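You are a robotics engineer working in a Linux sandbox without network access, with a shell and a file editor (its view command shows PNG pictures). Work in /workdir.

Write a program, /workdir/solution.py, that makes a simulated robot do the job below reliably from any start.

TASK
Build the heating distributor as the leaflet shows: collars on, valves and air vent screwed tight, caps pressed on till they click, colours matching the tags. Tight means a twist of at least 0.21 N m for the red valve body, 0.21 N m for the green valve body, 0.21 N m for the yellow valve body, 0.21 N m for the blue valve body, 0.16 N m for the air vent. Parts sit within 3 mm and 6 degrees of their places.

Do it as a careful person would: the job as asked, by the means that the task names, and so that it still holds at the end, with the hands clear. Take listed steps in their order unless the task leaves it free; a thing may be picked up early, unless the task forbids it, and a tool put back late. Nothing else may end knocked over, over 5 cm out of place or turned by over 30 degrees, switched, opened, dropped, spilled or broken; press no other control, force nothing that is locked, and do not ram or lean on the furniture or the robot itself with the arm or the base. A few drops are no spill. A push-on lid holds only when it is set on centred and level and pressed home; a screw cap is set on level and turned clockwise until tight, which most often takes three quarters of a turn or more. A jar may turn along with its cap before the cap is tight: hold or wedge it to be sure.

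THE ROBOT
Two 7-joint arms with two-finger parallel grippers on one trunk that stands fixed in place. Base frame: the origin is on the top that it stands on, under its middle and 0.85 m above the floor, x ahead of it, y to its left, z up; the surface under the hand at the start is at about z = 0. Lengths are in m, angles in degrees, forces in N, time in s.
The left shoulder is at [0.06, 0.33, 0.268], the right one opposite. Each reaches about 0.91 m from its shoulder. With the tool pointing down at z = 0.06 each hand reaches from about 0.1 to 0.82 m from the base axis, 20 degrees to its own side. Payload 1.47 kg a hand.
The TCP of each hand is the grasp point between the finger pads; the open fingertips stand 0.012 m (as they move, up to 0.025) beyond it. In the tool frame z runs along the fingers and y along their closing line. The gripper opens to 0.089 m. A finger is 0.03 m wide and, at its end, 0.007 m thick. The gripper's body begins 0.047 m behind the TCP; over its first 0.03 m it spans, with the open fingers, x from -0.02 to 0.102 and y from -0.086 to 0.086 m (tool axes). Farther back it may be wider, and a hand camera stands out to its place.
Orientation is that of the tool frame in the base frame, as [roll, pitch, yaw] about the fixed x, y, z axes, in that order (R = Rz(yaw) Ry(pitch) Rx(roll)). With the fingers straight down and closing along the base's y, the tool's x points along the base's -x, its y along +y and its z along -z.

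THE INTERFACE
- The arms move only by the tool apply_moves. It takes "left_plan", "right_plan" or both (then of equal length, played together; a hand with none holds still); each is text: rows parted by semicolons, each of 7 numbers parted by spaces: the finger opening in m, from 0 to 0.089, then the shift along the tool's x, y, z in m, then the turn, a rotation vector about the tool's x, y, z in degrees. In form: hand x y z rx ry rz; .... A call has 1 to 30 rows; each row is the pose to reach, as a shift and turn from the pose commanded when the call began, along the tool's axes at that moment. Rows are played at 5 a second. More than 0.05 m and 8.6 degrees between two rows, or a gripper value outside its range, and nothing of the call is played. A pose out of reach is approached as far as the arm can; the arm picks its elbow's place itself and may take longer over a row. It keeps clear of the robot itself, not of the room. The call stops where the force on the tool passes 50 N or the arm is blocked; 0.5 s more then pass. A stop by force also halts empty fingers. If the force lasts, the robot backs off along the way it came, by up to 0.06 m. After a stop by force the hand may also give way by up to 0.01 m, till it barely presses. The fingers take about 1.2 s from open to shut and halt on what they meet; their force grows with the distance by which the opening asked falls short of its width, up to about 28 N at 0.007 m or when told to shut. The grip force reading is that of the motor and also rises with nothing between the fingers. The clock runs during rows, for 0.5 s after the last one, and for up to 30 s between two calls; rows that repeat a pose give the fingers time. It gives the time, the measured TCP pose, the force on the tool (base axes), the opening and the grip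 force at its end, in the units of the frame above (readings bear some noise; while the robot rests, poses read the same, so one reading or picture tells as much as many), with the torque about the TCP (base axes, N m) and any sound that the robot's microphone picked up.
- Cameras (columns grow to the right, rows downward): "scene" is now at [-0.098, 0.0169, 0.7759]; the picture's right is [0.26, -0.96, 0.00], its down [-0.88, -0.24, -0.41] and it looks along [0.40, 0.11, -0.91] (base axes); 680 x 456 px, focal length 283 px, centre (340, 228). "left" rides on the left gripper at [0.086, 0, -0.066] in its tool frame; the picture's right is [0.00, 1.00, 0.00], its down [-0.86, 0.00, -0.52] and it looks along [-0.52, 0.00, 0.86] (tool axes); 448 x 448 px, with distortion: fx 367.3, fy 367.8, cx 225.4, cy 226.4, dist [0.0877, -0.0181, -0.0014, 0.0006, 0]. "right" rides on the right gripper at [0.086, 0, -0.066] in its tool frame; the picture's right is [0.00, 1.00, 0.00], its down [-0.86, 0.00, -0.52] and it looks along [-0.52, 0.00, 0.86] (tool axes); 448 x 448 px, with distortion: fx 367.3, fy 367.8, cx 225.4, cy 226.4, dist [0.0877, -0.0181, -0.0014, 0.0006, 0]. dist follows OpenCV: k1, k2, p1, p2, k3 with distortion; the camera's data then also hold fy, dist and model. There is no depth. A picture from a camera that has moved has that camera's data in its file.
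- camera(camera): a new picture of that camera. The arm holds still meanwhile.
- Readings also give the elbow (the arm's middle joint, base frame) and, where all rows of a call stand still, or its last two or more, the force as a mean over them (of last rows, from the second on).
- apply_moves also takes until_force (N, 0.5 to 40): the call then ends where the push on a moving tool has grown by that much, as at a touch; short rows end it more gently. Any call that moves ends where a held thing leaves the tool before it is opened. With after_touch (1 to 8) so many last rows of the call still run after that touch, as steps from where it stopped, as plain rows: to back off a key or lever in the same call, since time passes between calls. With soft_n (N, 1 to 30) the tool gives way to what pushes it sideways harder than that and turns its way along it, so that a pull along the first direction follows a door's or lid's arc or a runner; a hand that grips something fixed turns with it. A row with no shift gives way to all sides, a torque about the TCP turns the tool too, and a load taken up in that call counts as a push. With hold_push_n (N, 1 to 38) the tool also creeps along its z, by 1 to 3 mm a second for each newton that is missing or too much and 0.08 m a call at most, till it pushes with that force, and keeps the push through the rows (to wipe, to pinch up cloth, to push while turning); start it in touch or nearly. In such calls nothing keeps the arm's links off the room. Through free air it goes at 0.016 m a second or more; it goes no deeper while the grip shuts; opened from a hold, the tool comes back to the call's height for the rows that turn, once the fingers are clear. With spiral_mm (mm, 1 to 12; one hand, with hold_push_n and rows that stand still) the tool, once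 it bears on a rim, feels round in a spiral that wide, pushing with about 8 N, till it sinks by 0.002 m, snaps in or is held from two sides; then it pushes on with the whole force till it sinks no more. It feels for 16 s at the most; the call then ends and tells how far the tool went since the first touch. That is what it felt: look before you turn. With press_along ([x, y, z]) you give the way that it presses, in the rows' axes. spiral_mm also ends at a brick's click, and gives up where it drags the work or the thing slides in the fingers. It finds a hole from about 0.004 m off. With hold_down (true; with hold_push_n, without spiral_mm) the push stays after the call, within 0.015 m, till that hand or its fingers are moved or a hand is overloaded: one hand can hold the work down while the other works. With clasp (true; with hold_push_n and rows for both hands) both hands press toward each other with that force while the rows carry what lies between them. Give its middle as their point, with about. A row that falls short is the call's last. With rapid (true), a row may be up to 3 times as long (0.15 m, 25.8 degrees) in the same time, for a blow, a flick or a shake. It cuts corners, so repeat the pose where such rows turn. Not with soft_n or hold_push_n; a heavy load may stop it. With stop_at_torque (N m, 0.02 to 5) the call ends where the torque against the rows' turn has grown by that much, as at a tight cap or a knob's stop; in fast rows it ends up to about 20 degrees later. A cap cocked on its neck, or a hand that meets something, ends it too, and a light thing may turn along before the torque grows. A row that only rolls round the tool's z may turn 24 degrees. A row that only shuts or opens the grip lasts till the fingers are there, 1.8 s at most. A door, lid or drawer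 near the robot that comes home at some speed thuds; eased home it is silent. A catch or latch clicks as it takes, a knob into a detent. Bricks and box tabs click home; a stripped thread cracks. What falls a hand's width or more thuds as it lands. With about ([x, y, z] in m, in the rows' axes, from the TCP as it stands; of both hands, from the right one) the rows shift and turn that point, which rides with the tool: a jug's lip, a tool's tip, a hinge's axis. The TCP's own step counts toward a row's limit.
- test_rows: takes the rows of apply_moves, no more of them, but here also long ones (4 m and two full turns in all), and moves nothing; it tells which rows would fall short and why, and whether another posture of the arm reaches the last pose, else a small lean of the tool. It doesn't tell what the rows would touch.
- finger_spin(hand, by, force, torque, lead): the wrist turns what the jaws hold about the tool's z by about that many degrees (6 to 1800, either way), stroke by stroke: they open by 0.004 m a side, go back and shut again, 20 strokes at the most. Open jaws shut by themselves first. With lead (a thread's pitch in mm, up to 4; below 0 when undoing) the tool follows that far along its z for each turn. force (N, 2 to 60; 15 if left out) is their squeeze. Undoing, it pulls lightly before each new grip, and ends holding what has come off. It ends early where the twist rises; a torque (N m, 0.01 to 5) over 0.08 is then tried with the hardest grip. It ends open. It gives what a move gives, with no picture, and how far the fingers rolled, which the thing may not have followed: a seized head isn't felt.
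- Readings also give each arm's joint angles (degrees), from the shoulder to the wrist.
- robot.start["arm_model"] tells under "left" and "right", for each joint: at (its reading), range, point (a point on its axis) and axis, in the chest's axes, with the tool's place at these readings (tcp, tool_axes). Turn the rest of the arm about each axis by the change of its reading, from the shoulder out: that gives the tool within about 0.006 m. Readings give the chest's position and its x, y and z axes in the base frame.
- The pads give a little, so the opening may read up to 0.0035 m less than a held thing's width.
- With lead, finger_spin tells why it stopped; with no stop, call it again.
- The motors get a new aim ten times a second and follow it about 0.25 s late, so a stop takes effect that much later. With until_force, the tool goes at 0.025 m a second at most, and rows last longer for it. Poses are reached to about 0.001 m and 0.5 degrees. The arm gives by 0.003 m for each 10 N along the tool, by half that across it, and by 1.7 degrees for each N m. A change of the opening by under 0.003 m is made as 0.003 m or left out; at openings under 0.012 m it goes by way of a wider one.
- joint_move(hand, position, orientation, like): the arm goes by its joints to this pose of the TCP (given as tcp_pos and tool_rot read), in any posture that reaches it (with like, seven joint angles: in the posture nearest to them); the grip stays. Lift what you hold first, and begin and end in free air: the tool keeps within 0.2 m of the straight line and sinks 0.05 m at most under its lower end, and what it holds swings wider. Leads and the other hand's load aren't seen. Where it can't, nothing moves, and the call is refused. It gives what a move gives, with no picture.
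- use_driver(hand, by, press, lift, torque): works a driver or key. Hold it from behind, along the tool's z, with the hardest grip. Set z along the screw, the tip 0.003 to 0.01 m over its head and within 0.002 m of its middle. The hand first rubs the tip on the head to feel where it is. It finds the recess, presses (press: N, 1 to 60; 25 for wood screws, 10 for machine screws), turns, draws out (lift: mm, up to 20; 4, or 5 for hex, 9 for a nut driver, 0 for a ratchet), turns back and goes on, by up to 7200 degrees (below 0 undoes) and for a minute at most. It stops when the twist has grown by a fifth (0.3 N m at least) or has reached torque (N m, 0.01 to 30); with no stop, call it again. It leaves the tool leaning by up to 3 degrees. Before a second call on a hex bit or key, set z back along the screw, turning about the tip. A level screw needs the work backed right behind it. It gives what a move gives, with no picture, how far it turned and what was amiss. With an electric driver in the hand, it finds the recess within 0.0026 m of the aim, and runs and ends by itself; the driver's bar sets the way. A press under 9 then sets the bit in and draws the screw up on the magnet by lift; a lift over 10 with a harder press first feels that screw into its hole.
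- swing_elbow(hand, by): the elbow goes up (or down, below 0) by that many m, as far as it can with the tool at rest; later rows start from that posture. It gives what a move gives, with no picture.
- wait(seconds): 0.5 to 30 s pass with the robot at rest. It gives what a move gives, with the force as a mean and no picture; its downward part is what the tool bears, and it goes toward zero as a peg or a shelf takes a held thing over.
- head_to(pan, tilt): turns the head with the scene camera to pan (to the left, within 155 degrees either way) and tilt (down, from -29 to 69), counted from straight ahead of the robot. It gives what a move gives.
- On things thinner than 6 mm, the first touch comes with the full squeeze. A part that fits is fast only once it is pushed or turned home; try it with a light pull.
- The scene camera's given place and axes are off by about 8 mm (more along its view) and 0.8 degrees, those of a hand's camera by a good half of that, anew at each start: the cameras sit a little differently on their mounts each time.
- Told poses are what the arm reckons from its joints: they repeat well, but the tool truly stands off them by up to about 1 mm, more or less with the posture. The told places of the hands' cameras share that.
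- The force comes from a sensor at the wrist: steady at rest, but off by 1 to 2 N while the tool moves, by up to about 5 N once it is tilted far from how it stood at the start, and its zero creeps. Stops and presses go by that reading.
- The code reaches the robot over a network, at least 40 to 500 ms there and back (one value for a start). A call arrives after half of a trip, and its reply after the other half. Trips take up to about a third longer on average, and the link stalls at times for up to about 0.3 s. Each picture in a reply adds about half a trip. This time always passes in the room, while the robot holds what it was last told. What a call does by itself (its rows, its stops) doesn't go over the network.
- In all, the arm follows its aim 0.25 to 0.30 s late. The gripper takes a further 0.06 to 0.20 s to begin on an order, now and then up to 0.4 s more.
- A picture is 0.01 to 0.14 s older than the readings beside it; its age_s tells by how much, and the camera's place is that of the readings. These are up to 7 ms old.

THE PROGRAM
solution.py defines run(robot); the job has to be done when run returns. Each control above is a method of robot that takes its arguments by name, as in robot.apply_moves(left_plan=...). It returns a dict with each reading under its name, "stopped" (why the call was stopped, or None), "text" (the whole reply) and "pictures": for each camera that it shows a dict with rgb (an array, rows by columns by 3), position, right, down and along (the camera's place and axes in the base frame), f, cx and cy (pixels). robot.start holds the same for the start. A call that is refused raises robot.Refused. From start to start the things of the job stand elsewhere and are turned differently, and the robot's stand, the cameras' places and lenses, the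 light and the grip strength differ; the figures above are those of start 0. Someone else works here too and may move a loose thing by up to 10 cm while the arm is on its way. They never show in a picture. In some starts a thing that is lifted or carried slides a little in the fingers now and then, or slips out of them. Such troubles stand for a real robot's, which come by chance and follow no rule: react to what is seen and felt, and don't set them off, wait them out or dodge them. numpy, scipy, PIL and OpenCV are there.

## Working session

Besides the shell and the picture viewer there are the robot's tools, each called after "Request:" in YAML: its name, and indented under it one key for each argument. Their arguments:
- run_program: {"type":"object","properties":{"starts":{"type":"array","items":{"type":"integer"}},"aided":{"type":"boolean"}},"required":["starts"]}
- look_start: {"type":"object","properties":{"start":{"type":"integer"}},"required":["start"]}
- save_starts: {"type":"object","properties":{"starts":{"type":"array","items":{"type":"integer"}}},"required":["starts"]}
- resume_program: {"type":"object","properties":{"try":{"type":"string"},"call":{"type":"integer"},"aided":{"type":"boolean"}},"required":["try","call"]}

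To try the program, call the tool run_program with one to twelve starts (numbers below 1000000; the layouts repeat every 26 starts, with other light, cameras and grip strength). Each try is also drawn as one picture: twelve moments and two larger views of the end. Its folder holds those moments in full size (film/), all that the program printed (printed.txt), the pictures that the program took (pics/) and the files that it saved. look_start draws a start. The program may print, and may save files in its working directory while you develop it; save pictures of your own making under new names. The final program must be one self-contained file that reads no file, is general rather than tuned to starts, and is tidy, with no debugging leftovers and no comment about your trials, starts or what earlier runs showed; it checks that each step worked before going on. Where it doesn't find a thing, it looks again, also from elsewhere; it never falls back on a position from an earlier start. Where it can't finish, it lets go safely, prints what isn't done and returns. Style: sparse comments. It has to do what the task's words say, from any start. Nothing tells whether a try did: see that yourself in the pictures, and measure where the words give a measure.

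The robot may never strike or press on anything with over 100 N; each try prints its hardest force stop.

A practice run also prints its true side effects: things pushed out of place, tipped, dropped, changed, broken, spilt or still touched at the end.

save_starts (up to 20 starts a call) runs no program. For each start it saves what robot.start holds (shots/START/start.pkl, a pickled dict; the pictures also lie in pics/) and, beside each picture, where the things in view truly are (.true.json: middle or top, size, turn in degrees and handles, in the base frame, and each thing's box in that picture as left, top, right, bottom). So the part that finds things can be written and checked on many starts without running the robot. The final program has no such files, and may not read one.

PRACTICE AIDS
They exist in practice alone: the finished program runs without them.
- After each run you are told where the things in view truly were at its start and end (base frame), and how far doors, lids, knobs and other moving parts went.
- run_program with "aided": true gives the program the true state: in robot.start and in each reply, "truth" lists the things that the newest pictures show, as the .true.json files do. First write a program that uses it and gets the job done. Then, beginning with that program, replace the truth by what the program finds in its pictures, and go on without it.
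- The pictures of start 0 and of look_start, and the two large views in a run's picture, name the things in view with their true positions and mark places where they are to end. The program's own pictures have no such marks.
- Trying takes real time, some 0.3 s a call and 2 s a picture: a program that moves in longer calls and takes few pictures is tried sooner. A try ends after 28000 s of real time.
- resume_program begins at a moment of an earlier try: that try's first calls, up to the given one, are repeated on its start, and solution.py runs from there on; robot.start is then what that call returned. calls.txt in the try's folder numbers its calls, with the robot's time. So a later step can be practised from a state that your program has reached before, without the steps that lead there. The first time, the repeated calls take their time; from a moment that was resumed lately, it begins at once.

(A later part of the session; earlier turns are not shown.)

View /workdir/runs/019_start3/film.png

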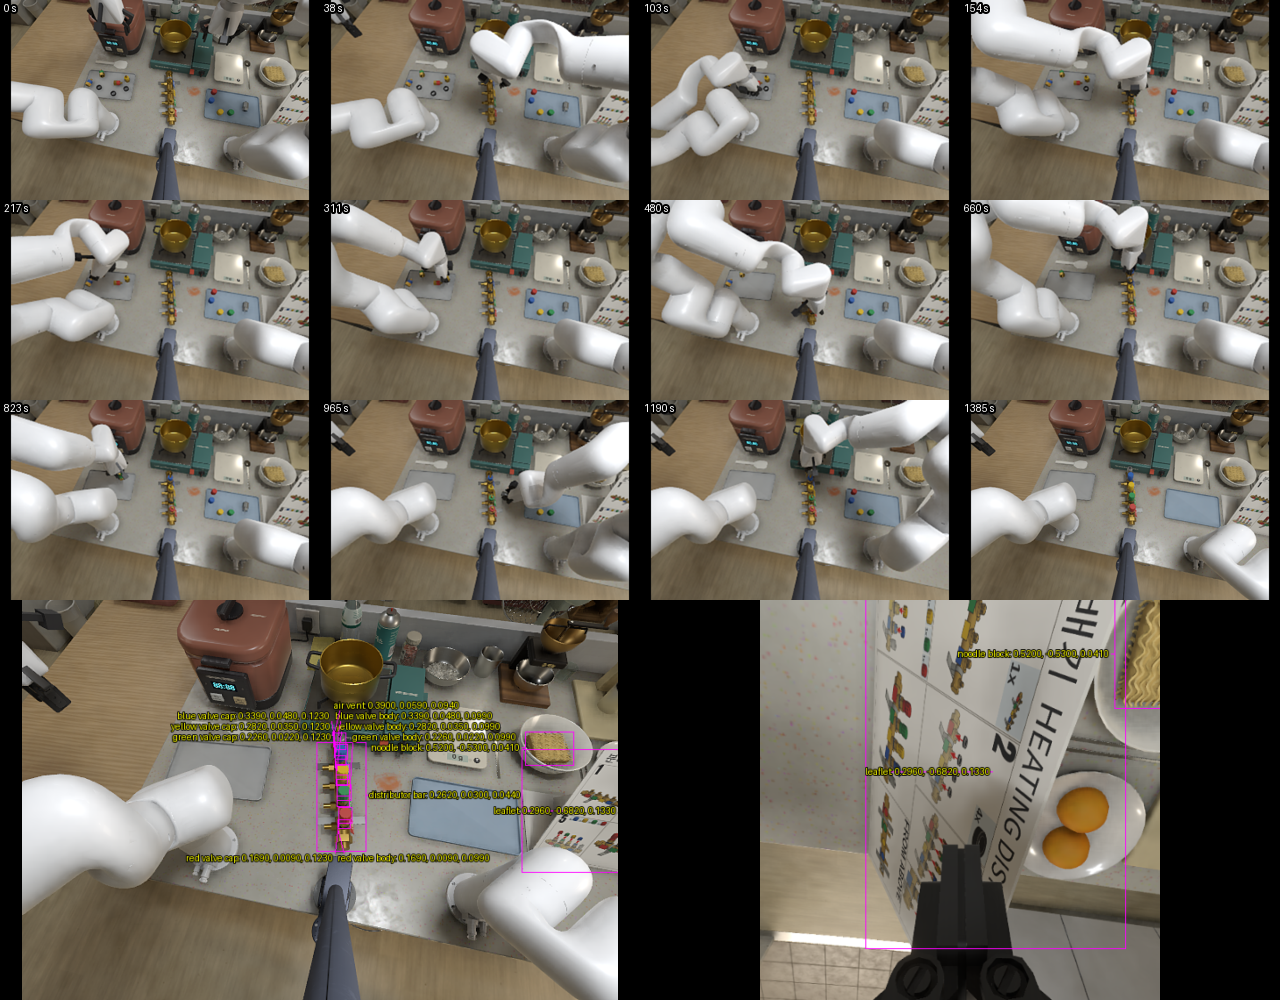

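```bash
cd /workdir; wc -l src/*; cat src/a_geom.py src/b_arm.py
```

```text
  125 src/a_geom.py
  146 src/b_arm.py
  233 src/c_move.py
  127 src/d_shape.py
  180 src/e_see.py
  228 src/f_find.py
  220 src/g_bench.py
  519 src/h_job.py
 1778 total
"""Builds the heating distributor: collars, valve bodies, air vent, caps."""
from collections import namedtuple
from functools import cached_property
from itertools import permutations, product

import cv2
import numpy as np
from scipy.spatial.transform import Rotation

# ---------------------------------------------------------------- geometry

X, Y, Z = np.eye(3)
DOWN = np.diag([-1.0, 1.0, -1.0])


def vec(*values):
    return np.array(values, float)


def unit(v):
    return v / (np.linalg.norm(v, axis=-1, keepdims=True) + 1e-12)


def turn(axis, degrees):
    return Rotation.from_rotvec(np.multiply(axis, degrees), degrees=True).as_matrix()


def rotvec(R):
    return Rotation.from_matrix(R).as_rotvec(degrees=True)


def bearing(v):
    return np.degrees(np.arctan2(v[1], v[0]))


def wrap(angle, period=360):
    return (angle + period / 2) % period - period / 2


def angle_between(a, b):
    return np.degrees(np.arccos(np.clip(unit(a) @ unit(b), -1, 1)))


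def flat_distance(a, b):
    return np.hypot(a[0] - b[0], a[1] - b[1])


class Pose:
    def __init__(self, p=(0, 0, 0), R=np.eye(3)):
        self.p, self.R = np.array(p, float), np.array(R, float)

    def __matmul__(self, other):
        return Pose(self.p + self.R @ other.p, self.R @ other.R)

    def __call__(self, points):
        return np.asarray(points) @ self.R.T + self.p

    def __add__(self, shift):
        return Pose(self.p + shift, self.R)

    @property
    def inverse(self):
        return Pose(-self.p @ self.R, self.R.T)

    @property
    def axis(self):
        return self.R[:, 2]


def tool_axes(heading, tilt=0.0, lean=0.0):
    """Fingers down, the camera looking towards heading; a positive tilt raises the camera."""
    return turn(Z, heading) @ turn(Y, tilt) @ turn(X, lean) @ DOWN


def heading_of(tool):
    return bearing(tool.R[:, 1]) - 90


# A box or, if round, a cylinder about its z.
Solid = namedtuple("Solid", "pose half round")


def box(low, high, frame=Pose()):
    low, high = vec(*low), vec(*high)
    return Solid(frame @ Pose((low + high) / 2), (high - low) / 2, False)


def cylinder(radius, z0, z1, frame):
    return Solid(frame @ Pose((0, 0, (z0 + z1) / 2)), vec(radius, radius, (z1 - z0) / 2), True)


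def clearances(balls, solids):
    """The gap between each solid and each set of balls (sets, balls, x y z radius)."""
    gaps = np.full((len(solids), len(balls)), 0.05)
    low, high = (balls[..., :3] - balls[..., 3:]).min(1), (balls[..., :3] + balls[..., 3:]).max(1)
    for gap, solid in zip(gaps, solids):
        reach = np.abs(solid.pose.R) @ solid.half + 0.03
        sets = np.flatnonzero(((low < solid.pose.p + reach) & (high > solid.pose.p - reach)).all(1))
        if not len(sets):
            continue
        which, near = np.nonzero((np.abs(balls[sets, :, :3] - solid.pose.p) < reach + balls[sets, :, 3:]).all(2))
        which, near = sets[which], balls[sets[which], near]
        d = np.abs((near[:, :3] - solid.pose.p) @ solid.pose.R)
        if solid.round:
            d = np.c_[np.hypot(d[:, 0], d[:, 1]) - solid.half[0], d[:, 2] - solid.half[2]]
        else:
            d = d - solid.half
        distance = np.linalg.norm(np.maximum(d, 0), axis=1) + np.minimum(d.max(1), 0)
        np.minimum.at(gap, which, distance - near[:, 3])
    return gaps


def clearance(balls, solids):
    return clearances(balls, solids).min(0)


def ball_gap(a, b):
    d = np.linalg.norm(a[:, :, None, :3] - b[:, None, :, :3], axis=-1)
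    return (d - a[:, :, None, 3] - b[:, None, :, 3]).min((1, 2))


def moved_balls(pose, balls):
    return np.c_[pose(balls[:, :3]), balls[:, 3]]


# ---------------------------------------------------------------- the robot

OPEN = 0.089
CAMERA_AT = vec(0.086, 0, -0.066)
CAMERA_ALONG = vec(-0.5174, 0, 0.8557)
CAMERA_DIP = 58.85


class Trouble(Exception):
    """A step did not work out; the caller looks again and tries anew."""


class Refusal(Trouble):
    """The robot declined a call, and nothing moved."""


def fingertip(opening):
    """How far the fingertips stand beyond the TCP."""
    return np.interp(opening, [0, 0.03, 0.045, 0.06, OPEN], [0.025, 0.025, 0.0238, 0.0215, 0.0125])


def finger_balls(opening):
    tip, inner = fingertip(opening), opening / 2
    balls = []
    for side in (-1, 1):
        for x in (-0.0135, -0.0068, 0, 0.0068, 0.0135):
            for out, back in ((0.0015, 0.0015), (0.0055, 0.0015), (0.0035, 0.008), (0.0105, 0.0145)):
                balls.append((x, side * (inner + out), tip - back, 0.002 if back != 0.008 else 0.004))
        for x in (-0.009, 0, 0.009):
            balls += [(x, side * (inner + 0.006), tip - back, 0.0075) for back in (0.02, 0.03, 0.04)]
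        knuckle = vec(0, side * (inner + 0.011), tip - 0.046)
        elbow = vec(0, side * (0.046 + 0.37 * opening), -0.046 - 0.22 * opening)
        balls += [(*(knuckle + k * (elbow - knuckle)), 0.013) for k in (0, 0.33, 0.66, 1)]
    return np.array(balls)


BODY_BALLS = np.array(
    [(0, y, -0.068, 0.027) for y in (-0.03, -0.01, 0.01, 0.03)]
    + [(0, y, z, r) for y in (-0.018, 0.018) for z, r in ((-0.095, 0.038), (-0.125, 0.042))]
    + [(0, 0, z, 0.047) for z in (-0.155, -0.185)]
    + [(x, y, z, 0.012) for x, z in ((0.094, -0.066), (0.102, -0.080), (0.078, -0.075), (0.087, -0.089))
       for y in (-0.011, 0.011)]
    + [(0.07, 0, -0.098, 0.012), (0.05, 0, -0.112, 0.012)]
    + [(-0.051, y, z, 0.014) for y in (-0.011, 0.011) for z in (-0.087, -0.107)])


def hand_balls(opening):
    return np.vstack([finger_balls(opening), BODY_BALLS])


def hand_room(poses, opening, solids):
    """The hand's least gap to the solids and to the table, at each pose."""
    hand = hand_balls(opening)
    centres = hand[:, :3] @ vec(*(pose.R.T for pose in poses)) + vec(*(pose.p for pose in poses))[:, None]
    balls = np.concatenate([centres, np.broadcast_to(hand[:, 3:], (len(poses), len(hand), 1))], 2)
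    return np.minimum(clearance(balls, solids), (balls[..., 2] - hand[:, 3])[:, hand[:, 3] > 0.01].min(1) - 0.008)


def backed(pose, z):
    """The tool drawn back along its fingers to this height."""
    return pose + pose.axis * (z - pose.p[2]) / pose.axis[2]


def look_pose(target, distance, heading, dip):
    R = tool_axes(heading, dip - CAMERA_DIP)
    return Pose(target - R @ (distance * CAMERA_ALONG + CAMERA_AT), R)


class Chain:
    """Kinematics and outline of one arm, for many postures at once."""

    def __init__(self, model, chest):
        self.q0, self.limits = np.array(model["at"]), np.array(model["range"])
        self.points, self.axes = np.array(model["point"]) + chest, unit(np.array(model["axis"]))
        self.tool = Pose(model["tcp"] + chest, Rotation.from_matrix(np.array(model["tool_axes"]).T).as_matrix())
        self.cross = np.cross(self.axes[:, None], -np.eye(3)[None])
        shoulder, _, upper, elbow, wrist, _, flange = self.points
        a = self.axes
        fore = wrist + a[4] * ((elbow - wrist) @ a[4])
        hand = flange + a[6] * ((wrist - flange) @ a[6])

        def along(p, q, radius, steps, side=np.zeros(3)):
            return [(*(p + k * (q - p) + out * side), radius) for k, out in steps]

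        # The joint housings stand out to one side, the opposite one on the left arm.
        side = -np.sign(shoulder[1]) * a
        self.links = [np.array(link) for link in (
            along(shoulder * vec(1, 1, 0), shoulder, 0.058, [(k, 0) for k in (0.1, 0.28, 0.46, 0.64, 0.82, 1)]),
            along(shoulder, upper, 0.056, [(0, 0.04), (0, 0.095), (0.2, 0.08), (0.4, 0.04), (0.55, 0), (0.75, 0)], side[1]),
            along(upper, elbow, 0.054, [(0.3, 0), (1, 0), (1, 0.02)], -side[3]),
            along(elbow, fore, 0.05, [(0, 0.07), (0.6, 0.07)], -side[3])
            + along(fore, wrist, 0.052, [(0.1, 0.045), (0.22, 0.01), (0.36, 0), (0.5, 0)], -side[3]),
            along(fore, wrist, 0.046, [(0.62, 0), (0.74, 0.025), (0.87, 0.055), (1, 0.06)], side[5]),
            along(wrist, hand, 0.05, [(0, 0), (0.5, 0), (1, 0)]) + along(hand, flange, 0.047, [(0.45, 0)]))]
        self.shoulder = shoulder

    def frames(self, q):
        R, t = np.broadcast_to(np.eye(3), (len(q), 3, 3)), np.zeros((len(q), 3))
        frames = []
        for point, K, a in zip(self.points, self.cross, np.radians(q - self.q0).T[:, :, None, None]):
            joint = R @ point + t
            R = R @ (np.eye(3) + np.sin(a) * K + (1 - np.cos(a)) * (K @ K))
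            t = joint - R @ point
            frames.append((R, t, joint))
        return frames

    def tool_at(self, frames):
        R, t, _ = frames[-1]
        return R @ self.tool.p + t, R @ self.tool.R

    def pose(self, q):
        p, R = self.tool_at(self.frames(q[None]))
        return Pose(p[0], R[0])

    def solve(self, pose, seeds, rounds=40):
        """Postures near the seeds, and which of them reach the pose (one for all, or one for each)."""
        q = np.array(seeds, float)
        aim_p, aim_R = np.broadcast_to(pose.p, (len(q), 3)), np.broadcast_to(pose.R, (len(q), 3, 3))
        off = np.ones(len(q), bool)
        for _ in range(rounds):
            rows = np.flatnonzero(off)
            frames = self.frames(q[rows])
            p, R = self.tool_at(frames)
            error = np.c_[aim_p[rows] - p, 0.3 * Rotation.from_matrix(aim_R[rows] @ R.transpose(0, 2, 1)).as_rotvec()]
            off[rows] = np.linalg.norm(error, axis=1) > 5e-4
            if not off.any():
                break
            axes = np.stack([f[0] @ a for f, a in zip(frames, self.axes)], 1)
            arms = p[:, None] - np.stack([f[2] for f in frames], 1)
            J = np.concatenate([np.cross(axes, arms), 0.3 * axes], 2)
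            step = np.degrees(J @ np.linalg.solve(J.transpose(0, 2, 1) @ J + 2e-4 * np.eye(6), error[:, :, None]))[..., 0]
            q[rows] += step * np.minimum(1, 25 / (np.abs(step).max(1, keepdims=True) + 1e-9))
            q[:, 6] = wrap(q[:, 6])
            q[:, :6] = np.clip(q[:, :6], self.limits[:6, 0] + 4, self.limits[:6, 1] - 4)
        return q, ~off & (np.abs(q[:, 6]) < self.limits[6, 1] - 4)

    def balls(self, q, tool_balls):
        """The balls of each link and, last, those of the hand."""
        frames = self.frames(q)
        placed = []
        for (R, t, _), link in zip(frames, self.links + [moved_balls(self.tool, tool_balls)]):
            centres = link[:, :3] @ R.transpose(0, 2, 1) + t[:, None]
            placed.append(np.concatenate([centres, np.broadcast_to(link[:, 3:], (len(q), len(link), 1))], 2))
        return placed
```

```bash
cd /workdir; cat src/c_move.py src/d_shape.py
```

```text
Way = namedtuple("Way", "cost index pose posture")


class Arm:
    """One arm: its readings, its clearances and its moves."""

    WEIGHTS = vec(1, 1, 1, 0.8, 0.6, 0.6, 0.25)

    def __init__(self, link, side):
        self.link, self.side = link, side
        self.chain = Chain(link.robot.start["arm_model"][side], np.array(link.reading["chest position"]))
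        self.opening, self.mount = OPEN, Mount()
        self.held = self.other = None
        self.gripped = 0
        self.random = np.random.default_rng(0)

    def read(self, name):
        return np.array(self.link.reading[f"{self.side}_{name}"], float)

    @property
    def pose(self):
        return Pose(self.read("tcp_pos"), Rotation.from_euler("xyz", self.read("tool_rot"), degrees=True).as_matrix())

    @property
    def q(self):
        q, there = self.chain.solve(self.pose, [self.read("joint angles")], 4)
        return q[0] if there[0] else self.read("joint angles")

    @property
    def balls(self):
        return np.concatenate(self.chain.balls(self.read("joint angles")[None], BODY_BALLS), 1)

    @property
    def load(self):
        return self.held.balls(0.016) if self.held else np.zeros((0, 4))

    @property
    def width(self):
        return float(self.read("opening"))

    @property
    def holds_upright(self):
        return (self.pose @ self.held.pose).axis[2] > 0.9

    @property
    def lost_hold(self):
        return self.held is not None and self.width < 0.5 * self.gripped

    @property
    def twist(self):
        """The torque against a clockwise turn, seen from above."""
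        return self.read("ft_torque")[2]

    def gaps(self, q, solids, hand=True):
        """Room to spare in each posture: to each solid, the table, the arm itself and the other arm."""
        tool = np.vstack([hand_balls(self.width), self.load])
        links = self.chain.balls(q, np.vstack([BODY_BALLS, tool[::4]]))
        arm = np.concatenate(links[1:6], 1)
        gaps = [clearances(arm, solids) - 0.012, (arm[..., 2] - arm[..., 3]).min(1) - 0.025,
                ball_gap(np.concatenate(links[4:], 1), np.concatenate(links[:2], 1)) - 0.008,
                ball_gap(np.concatenate([arm, links[6]], 1), self.other.balls) - 0.03]
        if hand:
            gaps.append(clearances(self.chain.balls(q, tool)[6], solids))
        return np.vstack(gaps)

    def awkwardness(self, q):
        slack = np.minimum(q - self.chain.limits[:, 0], self.chain.limits[:, 1] - q)
        return (2 * np.maximum(18 - slack, 0).sum(1) + 2 * np.maximum(20 - q[:, 5], 0)
                + np.maximum(np.abs(q[:, [1, 2, 4]]) - (70, 70, 80), 0).sum(1))

    def ways(self, paths, solids, aloft, tolls=0):
        """Clear ways to run through one of these short paths of poses, cheapest first.

        The first pose of a path has to be clear of aloft, the others of solids."""
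        if not paths:
            return []
        near, tries = self.q, int(np.clip(400 // len(paths), 5, 20))
        index = np.repeat(np.arange(len(paths)), tries)
        q = vec(0, -35, 0, 120, 0, 85, 0) + np.outer(self.random.uniform(-75, 75, len(index)), (1, 0, -0.8, 0, -0.5, 0, 0))
        q += self.random.normal(size=q.shape) * (10, 20, 10, 10, 15, 10, 80)
        q[:, 0] += vec(*(bearing(path[0].p - self.chain.shoulder) for path in paths))[index] * self.chain.axes[0, 2]
        q[::tries], track = near, []
        for poses in zip(*paths):
            aim = Pose(vec(*(pose.p for pose in poses))[index], vec(*(pose.R for pose in poses))[index])
            solved, there = self.chain.solve(aim, q)
            if track:
                there &= np.abs(solved - q).max(1) < 70
            if not there.any():
                return []
            track, index, q = [t[there] for t in track + [solved]], index[there], solved[there]
        cost = (np.linalg.norm((track[0] - near) * self.WEIGHTS, axis=1) * 0.3 + np.broadcast_to(tolls, len(paths))[index]
                + np.max([self.awkwardness(q) for q in track], 0))
        ways = []
        for rows in np.array_split(np.argsort(cost), len(cost) // 60 + 1):
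            gap = np.min([self.gaps(q[rows], solids, hand=False) for q in track], (0, 1))
            free = (gap > 0) & (self.gaps(track[0][rows], aloft) > 0).all(0)
            ways += [Way(cost[i] + 2500 * max(0.025 - g, 0), index[i], paths[index[i]][0], track[0][i])
                     for i, g in zip(rows[free], gap[free])]
            if len(ways) >= 25:
                break
        return sorted(ways, key=lambda way: way.cost)

    def raised(self, q, rise):
        pose = self.chain.pose(q)
        higher, there = self.chain.solve(pose + rise * Z, [q])
        return higher[0] if there[0] else q

    def route(self, goal, solids):
        """Postures to pass on the way; nothing is neared more than it is at either end."""
        start = self.q
        least = np.minimum(self.gaps(vec(start, goal), solids).min(1) - 0.002, 0.012)

        def passable(*stops):
            legs = (np.linspace(a, b, int(np.abs((b - a) * self.WEIGHTS).max() / 2.5) + 3) for a, b in zip(stops, stops[1:]))
            return all((self.gaps(leg, solids).min(1) > least).all() for leg in legs)

        if passable(start, goal):
            return [goal]
        heights, lifted = [self.chain.pose(q).p[2] for q in (start, goal)], None
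        for level in np.minimum(max(heights) + vec(0, 0.04, 0.09, 0.16), 0.36):
            up, over = (self.raised(q, level - z) for q, z in zip((start, goal), heights))
            if passable(start, up) and passable(over, goal):
                lifted = up, over
                if passable(up, over):
                    return [up, over, goal]
        for via in np.mean(lifted, 0) + self.random.normal(size=(16, 7)) * 20 if lifted else ():
            via = np.clip(via, self.chain.limits[:, 0] + 10, self.chain.limits[:, 1] - 10)
            if self.gaps(via[None], solids).min() > 0.015 and passable(lifted[0], via, lifted[1]):
                return [lifted[0], via, lifted[1], goal]
        return None

    def travel(self, ways, solids):
        """Goes to the start of the first way that can be got to, and returns that way."""
        for way in ways[:3] + ways[3::4]:
            route = self.route(way.posture, solids)
            if route is None:
                continue
            here, stops = self.q, []
            for q in route:
                pieces = int(np.ceil((np.abs((q - here) * self.WEIGHTS).max() - 0.5) / 60))
                stops += list(np.linspace(here, q, pieces + 1)[1:])
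                here = q
            try:
                for i, q in enumerate(stops):
                    self.swing(way.pose if i == len(stops) - 1 else self.chain.pose(q), q)
                return way
            except Refusal:
                continue
        raise Trouble(f"no clear way for the {self.side} arm")

    def swing(self, pose, posture):
        if self.link.call("joint_move", hand=self.side, position=pose.p.tolist(), like=posture.tolist(),
                          orientation=Rotation.from_matrix(pose.R).as_euler("xyz", degrees=True).tolist())["stopped"]:
            raise Trouble(f"the {self.side} arm was stopped on its way")

    def go(self, poses, solids):
        return self.travel(self.ways([[pose] for pose in poses], solids, solids), solids)

    def play(self, rows, **options):
        """Rows of opening, shift and turn; tells whether the call ended early."""
        plan = ";".join(" ".join(f"{v:.5f}" for v in row) for row in rows)
        self.opening = rows[-1][0]
        return bool(self.link.call("apply_moves", **{f"{self.side}_plan": plan}, **options)["stopped"])

    def slide(self, pose, step=0.02, opening=None, **options):
        """A straight move of the tool; tells whether it was stopped."""
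        offset = self.pose.inverse @ pose
        spin = rotvec(offset.R)
        count = int(np.clip(np.ceil(max(np.linalg.norm(offset.p) / step, np.linalg.norm(spin) / 7)), 1, 30))
        opening = self.opening if opening is None else opening
        return self.play([np.r_[opening, offset.p * k, spin * k] for k in np.arange(1, count + 1) / count], **options)

    def settle(self, pose, opening=None, within=0.0007):
        for attempt in range(3):
            here = self.pose
            if np.linalg.norm(pose.p - here.p) < within and np.linalg.norm(rotvec(here.R.T @ pose.R)) < 0.7 and (attempt or opening is None):
                return
            if self.slide(pose + 0.35 * bool(attempt) * (here.p - pose.p), 0.015, opening):
                raise Trouble(f"the {self.side} hand met something")

    def feel(self, point, slow, force):
        """A straight move that ends at a touch, slowly over its last stretch; tells whether it touched."""
        shift = self.pose.inverse(point)
        length = np.linalg.norm(shift)
        slow = min(slow, length)
        steps = np.r_[np.linspace(0, length - slow, int(np.ceil((length - slow) / 0.03)) + 1)[1:],
                      np.linspace(length - slow, length, int(np.clip(np.ceil(slow / 0.002), 1, 22)) + 1)[1:]]
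        return self.play([np.r_[self.opening, unit(shift) * step, 0, 0, 0] for step in steps], until_force=force)

    def rise(self, z):
        pose = self.pose
        if pose.p[2] < z - 0.002 and self.slide(pose + (z - pose.p[2]) * Z, 0.025):
            raise Trouble(f"the {self.side} hand was stopped as it rose")

    def arc(self, solids, opening):
        """How far the hand can roll back and ahead from where it is."""
        rolls = np.arange(-330, 331, 10)
        q = self.q + np.outer(rolls * np.sign(self.chain.axes[6] @ self.chain.tool.axis), np.eye(7)[6])
        *links, hand = self.chain.balls(q, hand_balls(opening))
        gap = np.minimum(clearance(hand, solids), ball_gap(hand[:, -len(BODY_BALLS):], np.concatenate(links[:2], 1)))
        barred = (np.abs(q[:, 6]) > self.chain.limits[6, 1] - 12) | (gap < min(0.001, gap[rolls == 0][0] - 0.001))
        return rolls[barred & (rolls < 0)].max(initial=-340) + 10, rolls[barred & (rolls > 0)].min(initial=340) - 10

    def roll(self, degrees, step=23, **options):
        angles = np.linspace(0, degrees, int(np.ceil(abs(degrees) / step)) + 1)[1:]
        return len(angles) > 0 and self.play([(self.opening, 0, 0, 0, 0, 0, angle) for angle in angles], **options)

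    def grip(self, opening):
        self.play([np.r_[opening, np.zeros(6)]])

    def look(self):
        view = View(self.link.call("camera", camera=self.side)["pictures"][self.side], self.mount)
        view.block(np.vstack([moved_balls(self.pose, finger_balls(self.width)), self.other.balls[0], self.chain.links[0]]))
        return view


class Link:
    """Calls the robot and keeps its latest readings and what it heard."""

    def __init__(self, robot):
        self.robot, self.reading, self.heard = robot, robot.start, ""

    def call(self, name, **arguments):
        try:
            reply = getattr(self.robot, name)(**arguments)
        except self.robot.Refused as refusal:
            raise Refusal(f"{name} was refused: {refusal}") from None
        if "left_tcp_pos" in reply:
            self.reading = reply
        self.heard += " ".join(line for line in reply["text"].splitlines() if line.startswith("heard"))
        return reply


# ---------------------------------------------------------------- shapes

COLOURS = ("red", "green", "yellow", "blue")
STUD_X = (-0.095, -0.037, 0.021, 0.079)
VENT_X = 0.131
FEET_X = (-0.0655, 0.1065)
TUBE_Z, BOSS_Z, STUD_Z, VENT_STUD_Z = 0.042, 0.066, 0.088, 0.08


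class Prism:
    """A convex piece between two rings of corners, with points along its edges."""

    def __init__(self, paint, lower, upper, smooth=False):
        self.paint, self.corners = paint, np.vstack([lower, upper])
        after = lambda ring: np.roll(ring, -1, 0)
        sides = unit(np.cross(after(lower) - lower, upper - lower))
        top = unit(np.cross(lower[1] - lower[0], lower[2] - lower[1]))
        self.normals = np.vstack([sides, top, -top])
        self.levels = (self.normals * np.vstack([lower, upper[0], lower[0]])).sum(1)
        lid = np.tile(top, (len(lower), 1))
        a, b = np.vstack([lower, upper, lower]), np.vstack([after(lower), after(upper), upper])
        faces = np.stack([np.vstack([sides] * 3), np.vstack([-lid, lid, np.roll(sides, 1, 0)])], 1)
        length = np.linalg.norm(b - a, axis=1)
        counts = np.ceil(length / max(0.0025, length.max() / 60)).astype(int)
        edge = np.repeat(np.arange(len(a)), counts)
        share = np.concatenate([(np.arange(n) + 0.5) / n for n in counts])
        self.points = a[edge] + share[:, None] * (b - a)[edge]
        self.steps, self.faces = ((b - a) / counts[:, None])[edge], faces[edge]
        self.soft = smooth & (edge >= 2 * len(lower))

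    def hides(self, points, eye):
        room = self.levels - 0.0003 - points @ self.normals.T
        rate = (eye - points) @ self.normals.T
        t = room / np.where(np.abs(rate) < 1e-9, 1e-9, rate)
        return np.where(rate <= -1e-9, t, 0).max(1).clip(0) < np.where(rate > -1e-9, t, 1).min(1)


def rod(paint, width, z0, z1, frame=Pose(), sides=0, top=None):
    """Round, or with flat sides this far apart, one of them facing x."""
    count = sides or 24
    angles = (np.arange(count) + 0.5) * 2 * np.pi / count
    scale = 0.5 / np.cos(np.pi / count) ** (1 if sides else 0.67)
    rings = [frame(np.c_[w * scale * np.cos(angles), w * scale * np.sin(angles), np.full(count, z)])
             for w, z in ((width, z0), (top or width, z1))]
    return Prism(paint, *rings, smooth=not sides)


def slab(paint, low, high, frame=Pose()):
    ring = [(low[0], low[1]), (high[0], low[1]), (high[0], high[1]), (low[0], high[1])]
    return Prism(paint, *(frame([(*xy, z) for xy in ring]) for z in (low[2], high[2])))


class Shape:
    """The prisms whose edges show and, where they differ, those that hide what lies behind."""

    def __init__(self, prisms, solid=None):
        self.prisms, self.solid = prisms, solid or prisms
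        edges = [np.concatenate([getattr(p, name) for p in prisms]) for name in ("points", "steps", "faces", "soft")]
        # A seam where two pieces run into each other doesn't show.
        _, which, counts = np.unique(edges[0].round(6), axis=0, return_inverse=True, return_counts=True)
        self.points, self.steps, self.faces, self.soft = (values[counts[which.ravel()] == 1] for values in edges)

    def outline(self, eye):
        """Points on the edges that show from the eye, and the stretch of edge each stands for."""
        front = np.einsum("nij,nj->ni", self.faces, eye - self.points) > 0
        shown = np.flatnonzero(front.any(1) & ~(self.soft & front.all(1)))
        for prism in self.solid:
            shown = shown[~prism.hides(self.points[shown], eye)]
        return self.points[shown], self.steps[shown]


def ring(paint, width, bore, height):
    inner = rod(paint, bore, 0, height)
    inner.faces = inner.faces * (-1, -1, 1)
    pieces = []
    for angle in range(0, 360, 30):
        foot = np.array([turn(Z, angle + a)[:, 0] * w / 2 for a, w in ((-17, width), (17, width), (17, bore), (-17, bore))])
        pieces.append(Prism(paint, 1.02 * foot, 1.02 * foot + height * Z))
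    return Shape([rod(paint, width, 0, height), inner], pieces)


def tag_pose(x):
    return Pose((x, -0.0235, 0.0408), turn(X, 62))


def bar_prisms(tags):
    along = Pose((0, 0, TUBE_Z), turn(Y, 90))
    prisms = [rod("brass", 0.0352, -0.122, 0.146, along), rod("brass", 0.039, -0.14, -0.122, along, 6),
              rod("brass", 0.0275, -0.155, -0.14, along), rod("brass", 0.037, 0.146, 0.155, along, 6)]
    for x, tag in zip(STUD_X, tags):
        up, out = Pose((x, 0, 0)), Pose((x, 0, TUBE_Z), turn(X, -90))
        prisms += [rod("brass", 0.031, TUBE_Z, BOSS_Z, up), rod("brass", 0.0182, BOSS_Z, STUD_Z, up, top=0.0166),
                   rod("brass", 0.0196, 0.012, 0.03, out, 6), rod("brass", 0.0134, 0.03, 0.0483, out),
                   slab(tag, (-0.0188, -0.012, -0.001), (0.0188, 0.012, 0), tag_pose(x))]
    up = Pose((VENT_X, 0, 0))
    prisms += [rod("brass", 0.022, TUBE_Z, 0.0653, up), rod("brass", 0.0105, 0.0653, VENT_STUD_Z, up)]
    for x in FEET_X:
        prisms += [rod("steel", 0.0385, x - 0.007, x + 0.007, along),
                   slab("steel", (x - 0.0105, -0.0645, 0), (x + 0.0105, 0.0645, 0.003))]
    return prisms


class Kind:
    """A sort of part. Its frame lies in the middle of its foot, with z along its axis.

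    The fingers take it from the height hold upwards, where it is girth wide."""

    def __init__(self, sort, colour, pieces, hold, girth, pitch=0, tight=0, shape=None):
        self.sort, self.colour, self.pieces = sort, colour, pieces
        self.hold, self.girth, self.pitch, self.tight = hold, girth, pitch, tight
        self.name = f"{colour} {sort}" if colour else sort
        self.height, self.width = max(piece[3] for piece in pieces), max(piece[1] for piece in pieces)
        self.shape = shape or Shape(self.prisms(Pose()))
        self.tip = Shape(self.shape.prisms[-2 if sort == "valve" else -1:], self.shape.solid)
        self.end_for_end = Pose((0, 0, self.height), turn(Y, 180))

    def prisms(self, frame):
        return [rod(paint, width, z0, z1, frame, *more) for paint, width, z0, z1, *more in self.pieces]


COLLAR = Kind("collar", None, [("black", 0.0305, 0, 0.01)], 0.0015, 0.031, shape=ring("black", 0.0303, 0.0202, 0.0098))
VENT = Kind("air vent", None, [("steel", 0.024, 0, 0.017, 6), ("steel", 0.03, 0.017, 0.046), ("steel", 0.03, 0.046, 0.0495, 0, 0.022),
                               ("black", 0.0085, 0.0495, 0.056)], 0.026, 0.03, 0.002, 0.16)
VALVES = {c: Kind("valve", c, [("brass", 0.0277, 0, 0.0167, 6), (c, 0.027, 0.0167, 0.0333), (c, 0.027, 0.0333, 0.0346, 0, 0.0245),
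                               ("brass", 0.0118, 0.0346, 0.046), ("brass", 0.0118, 0.046, 0.047, 0, 0.0091)],
                  0.02, 0.027, 0.002, 0.21) for c in COLOURS}
CAPS = {c: Kind("cap", c, [(c, 0.0297, 0, 0.025, 0, 0.0277)], 0.0095, 0.0297) for c in COLOURS}
```

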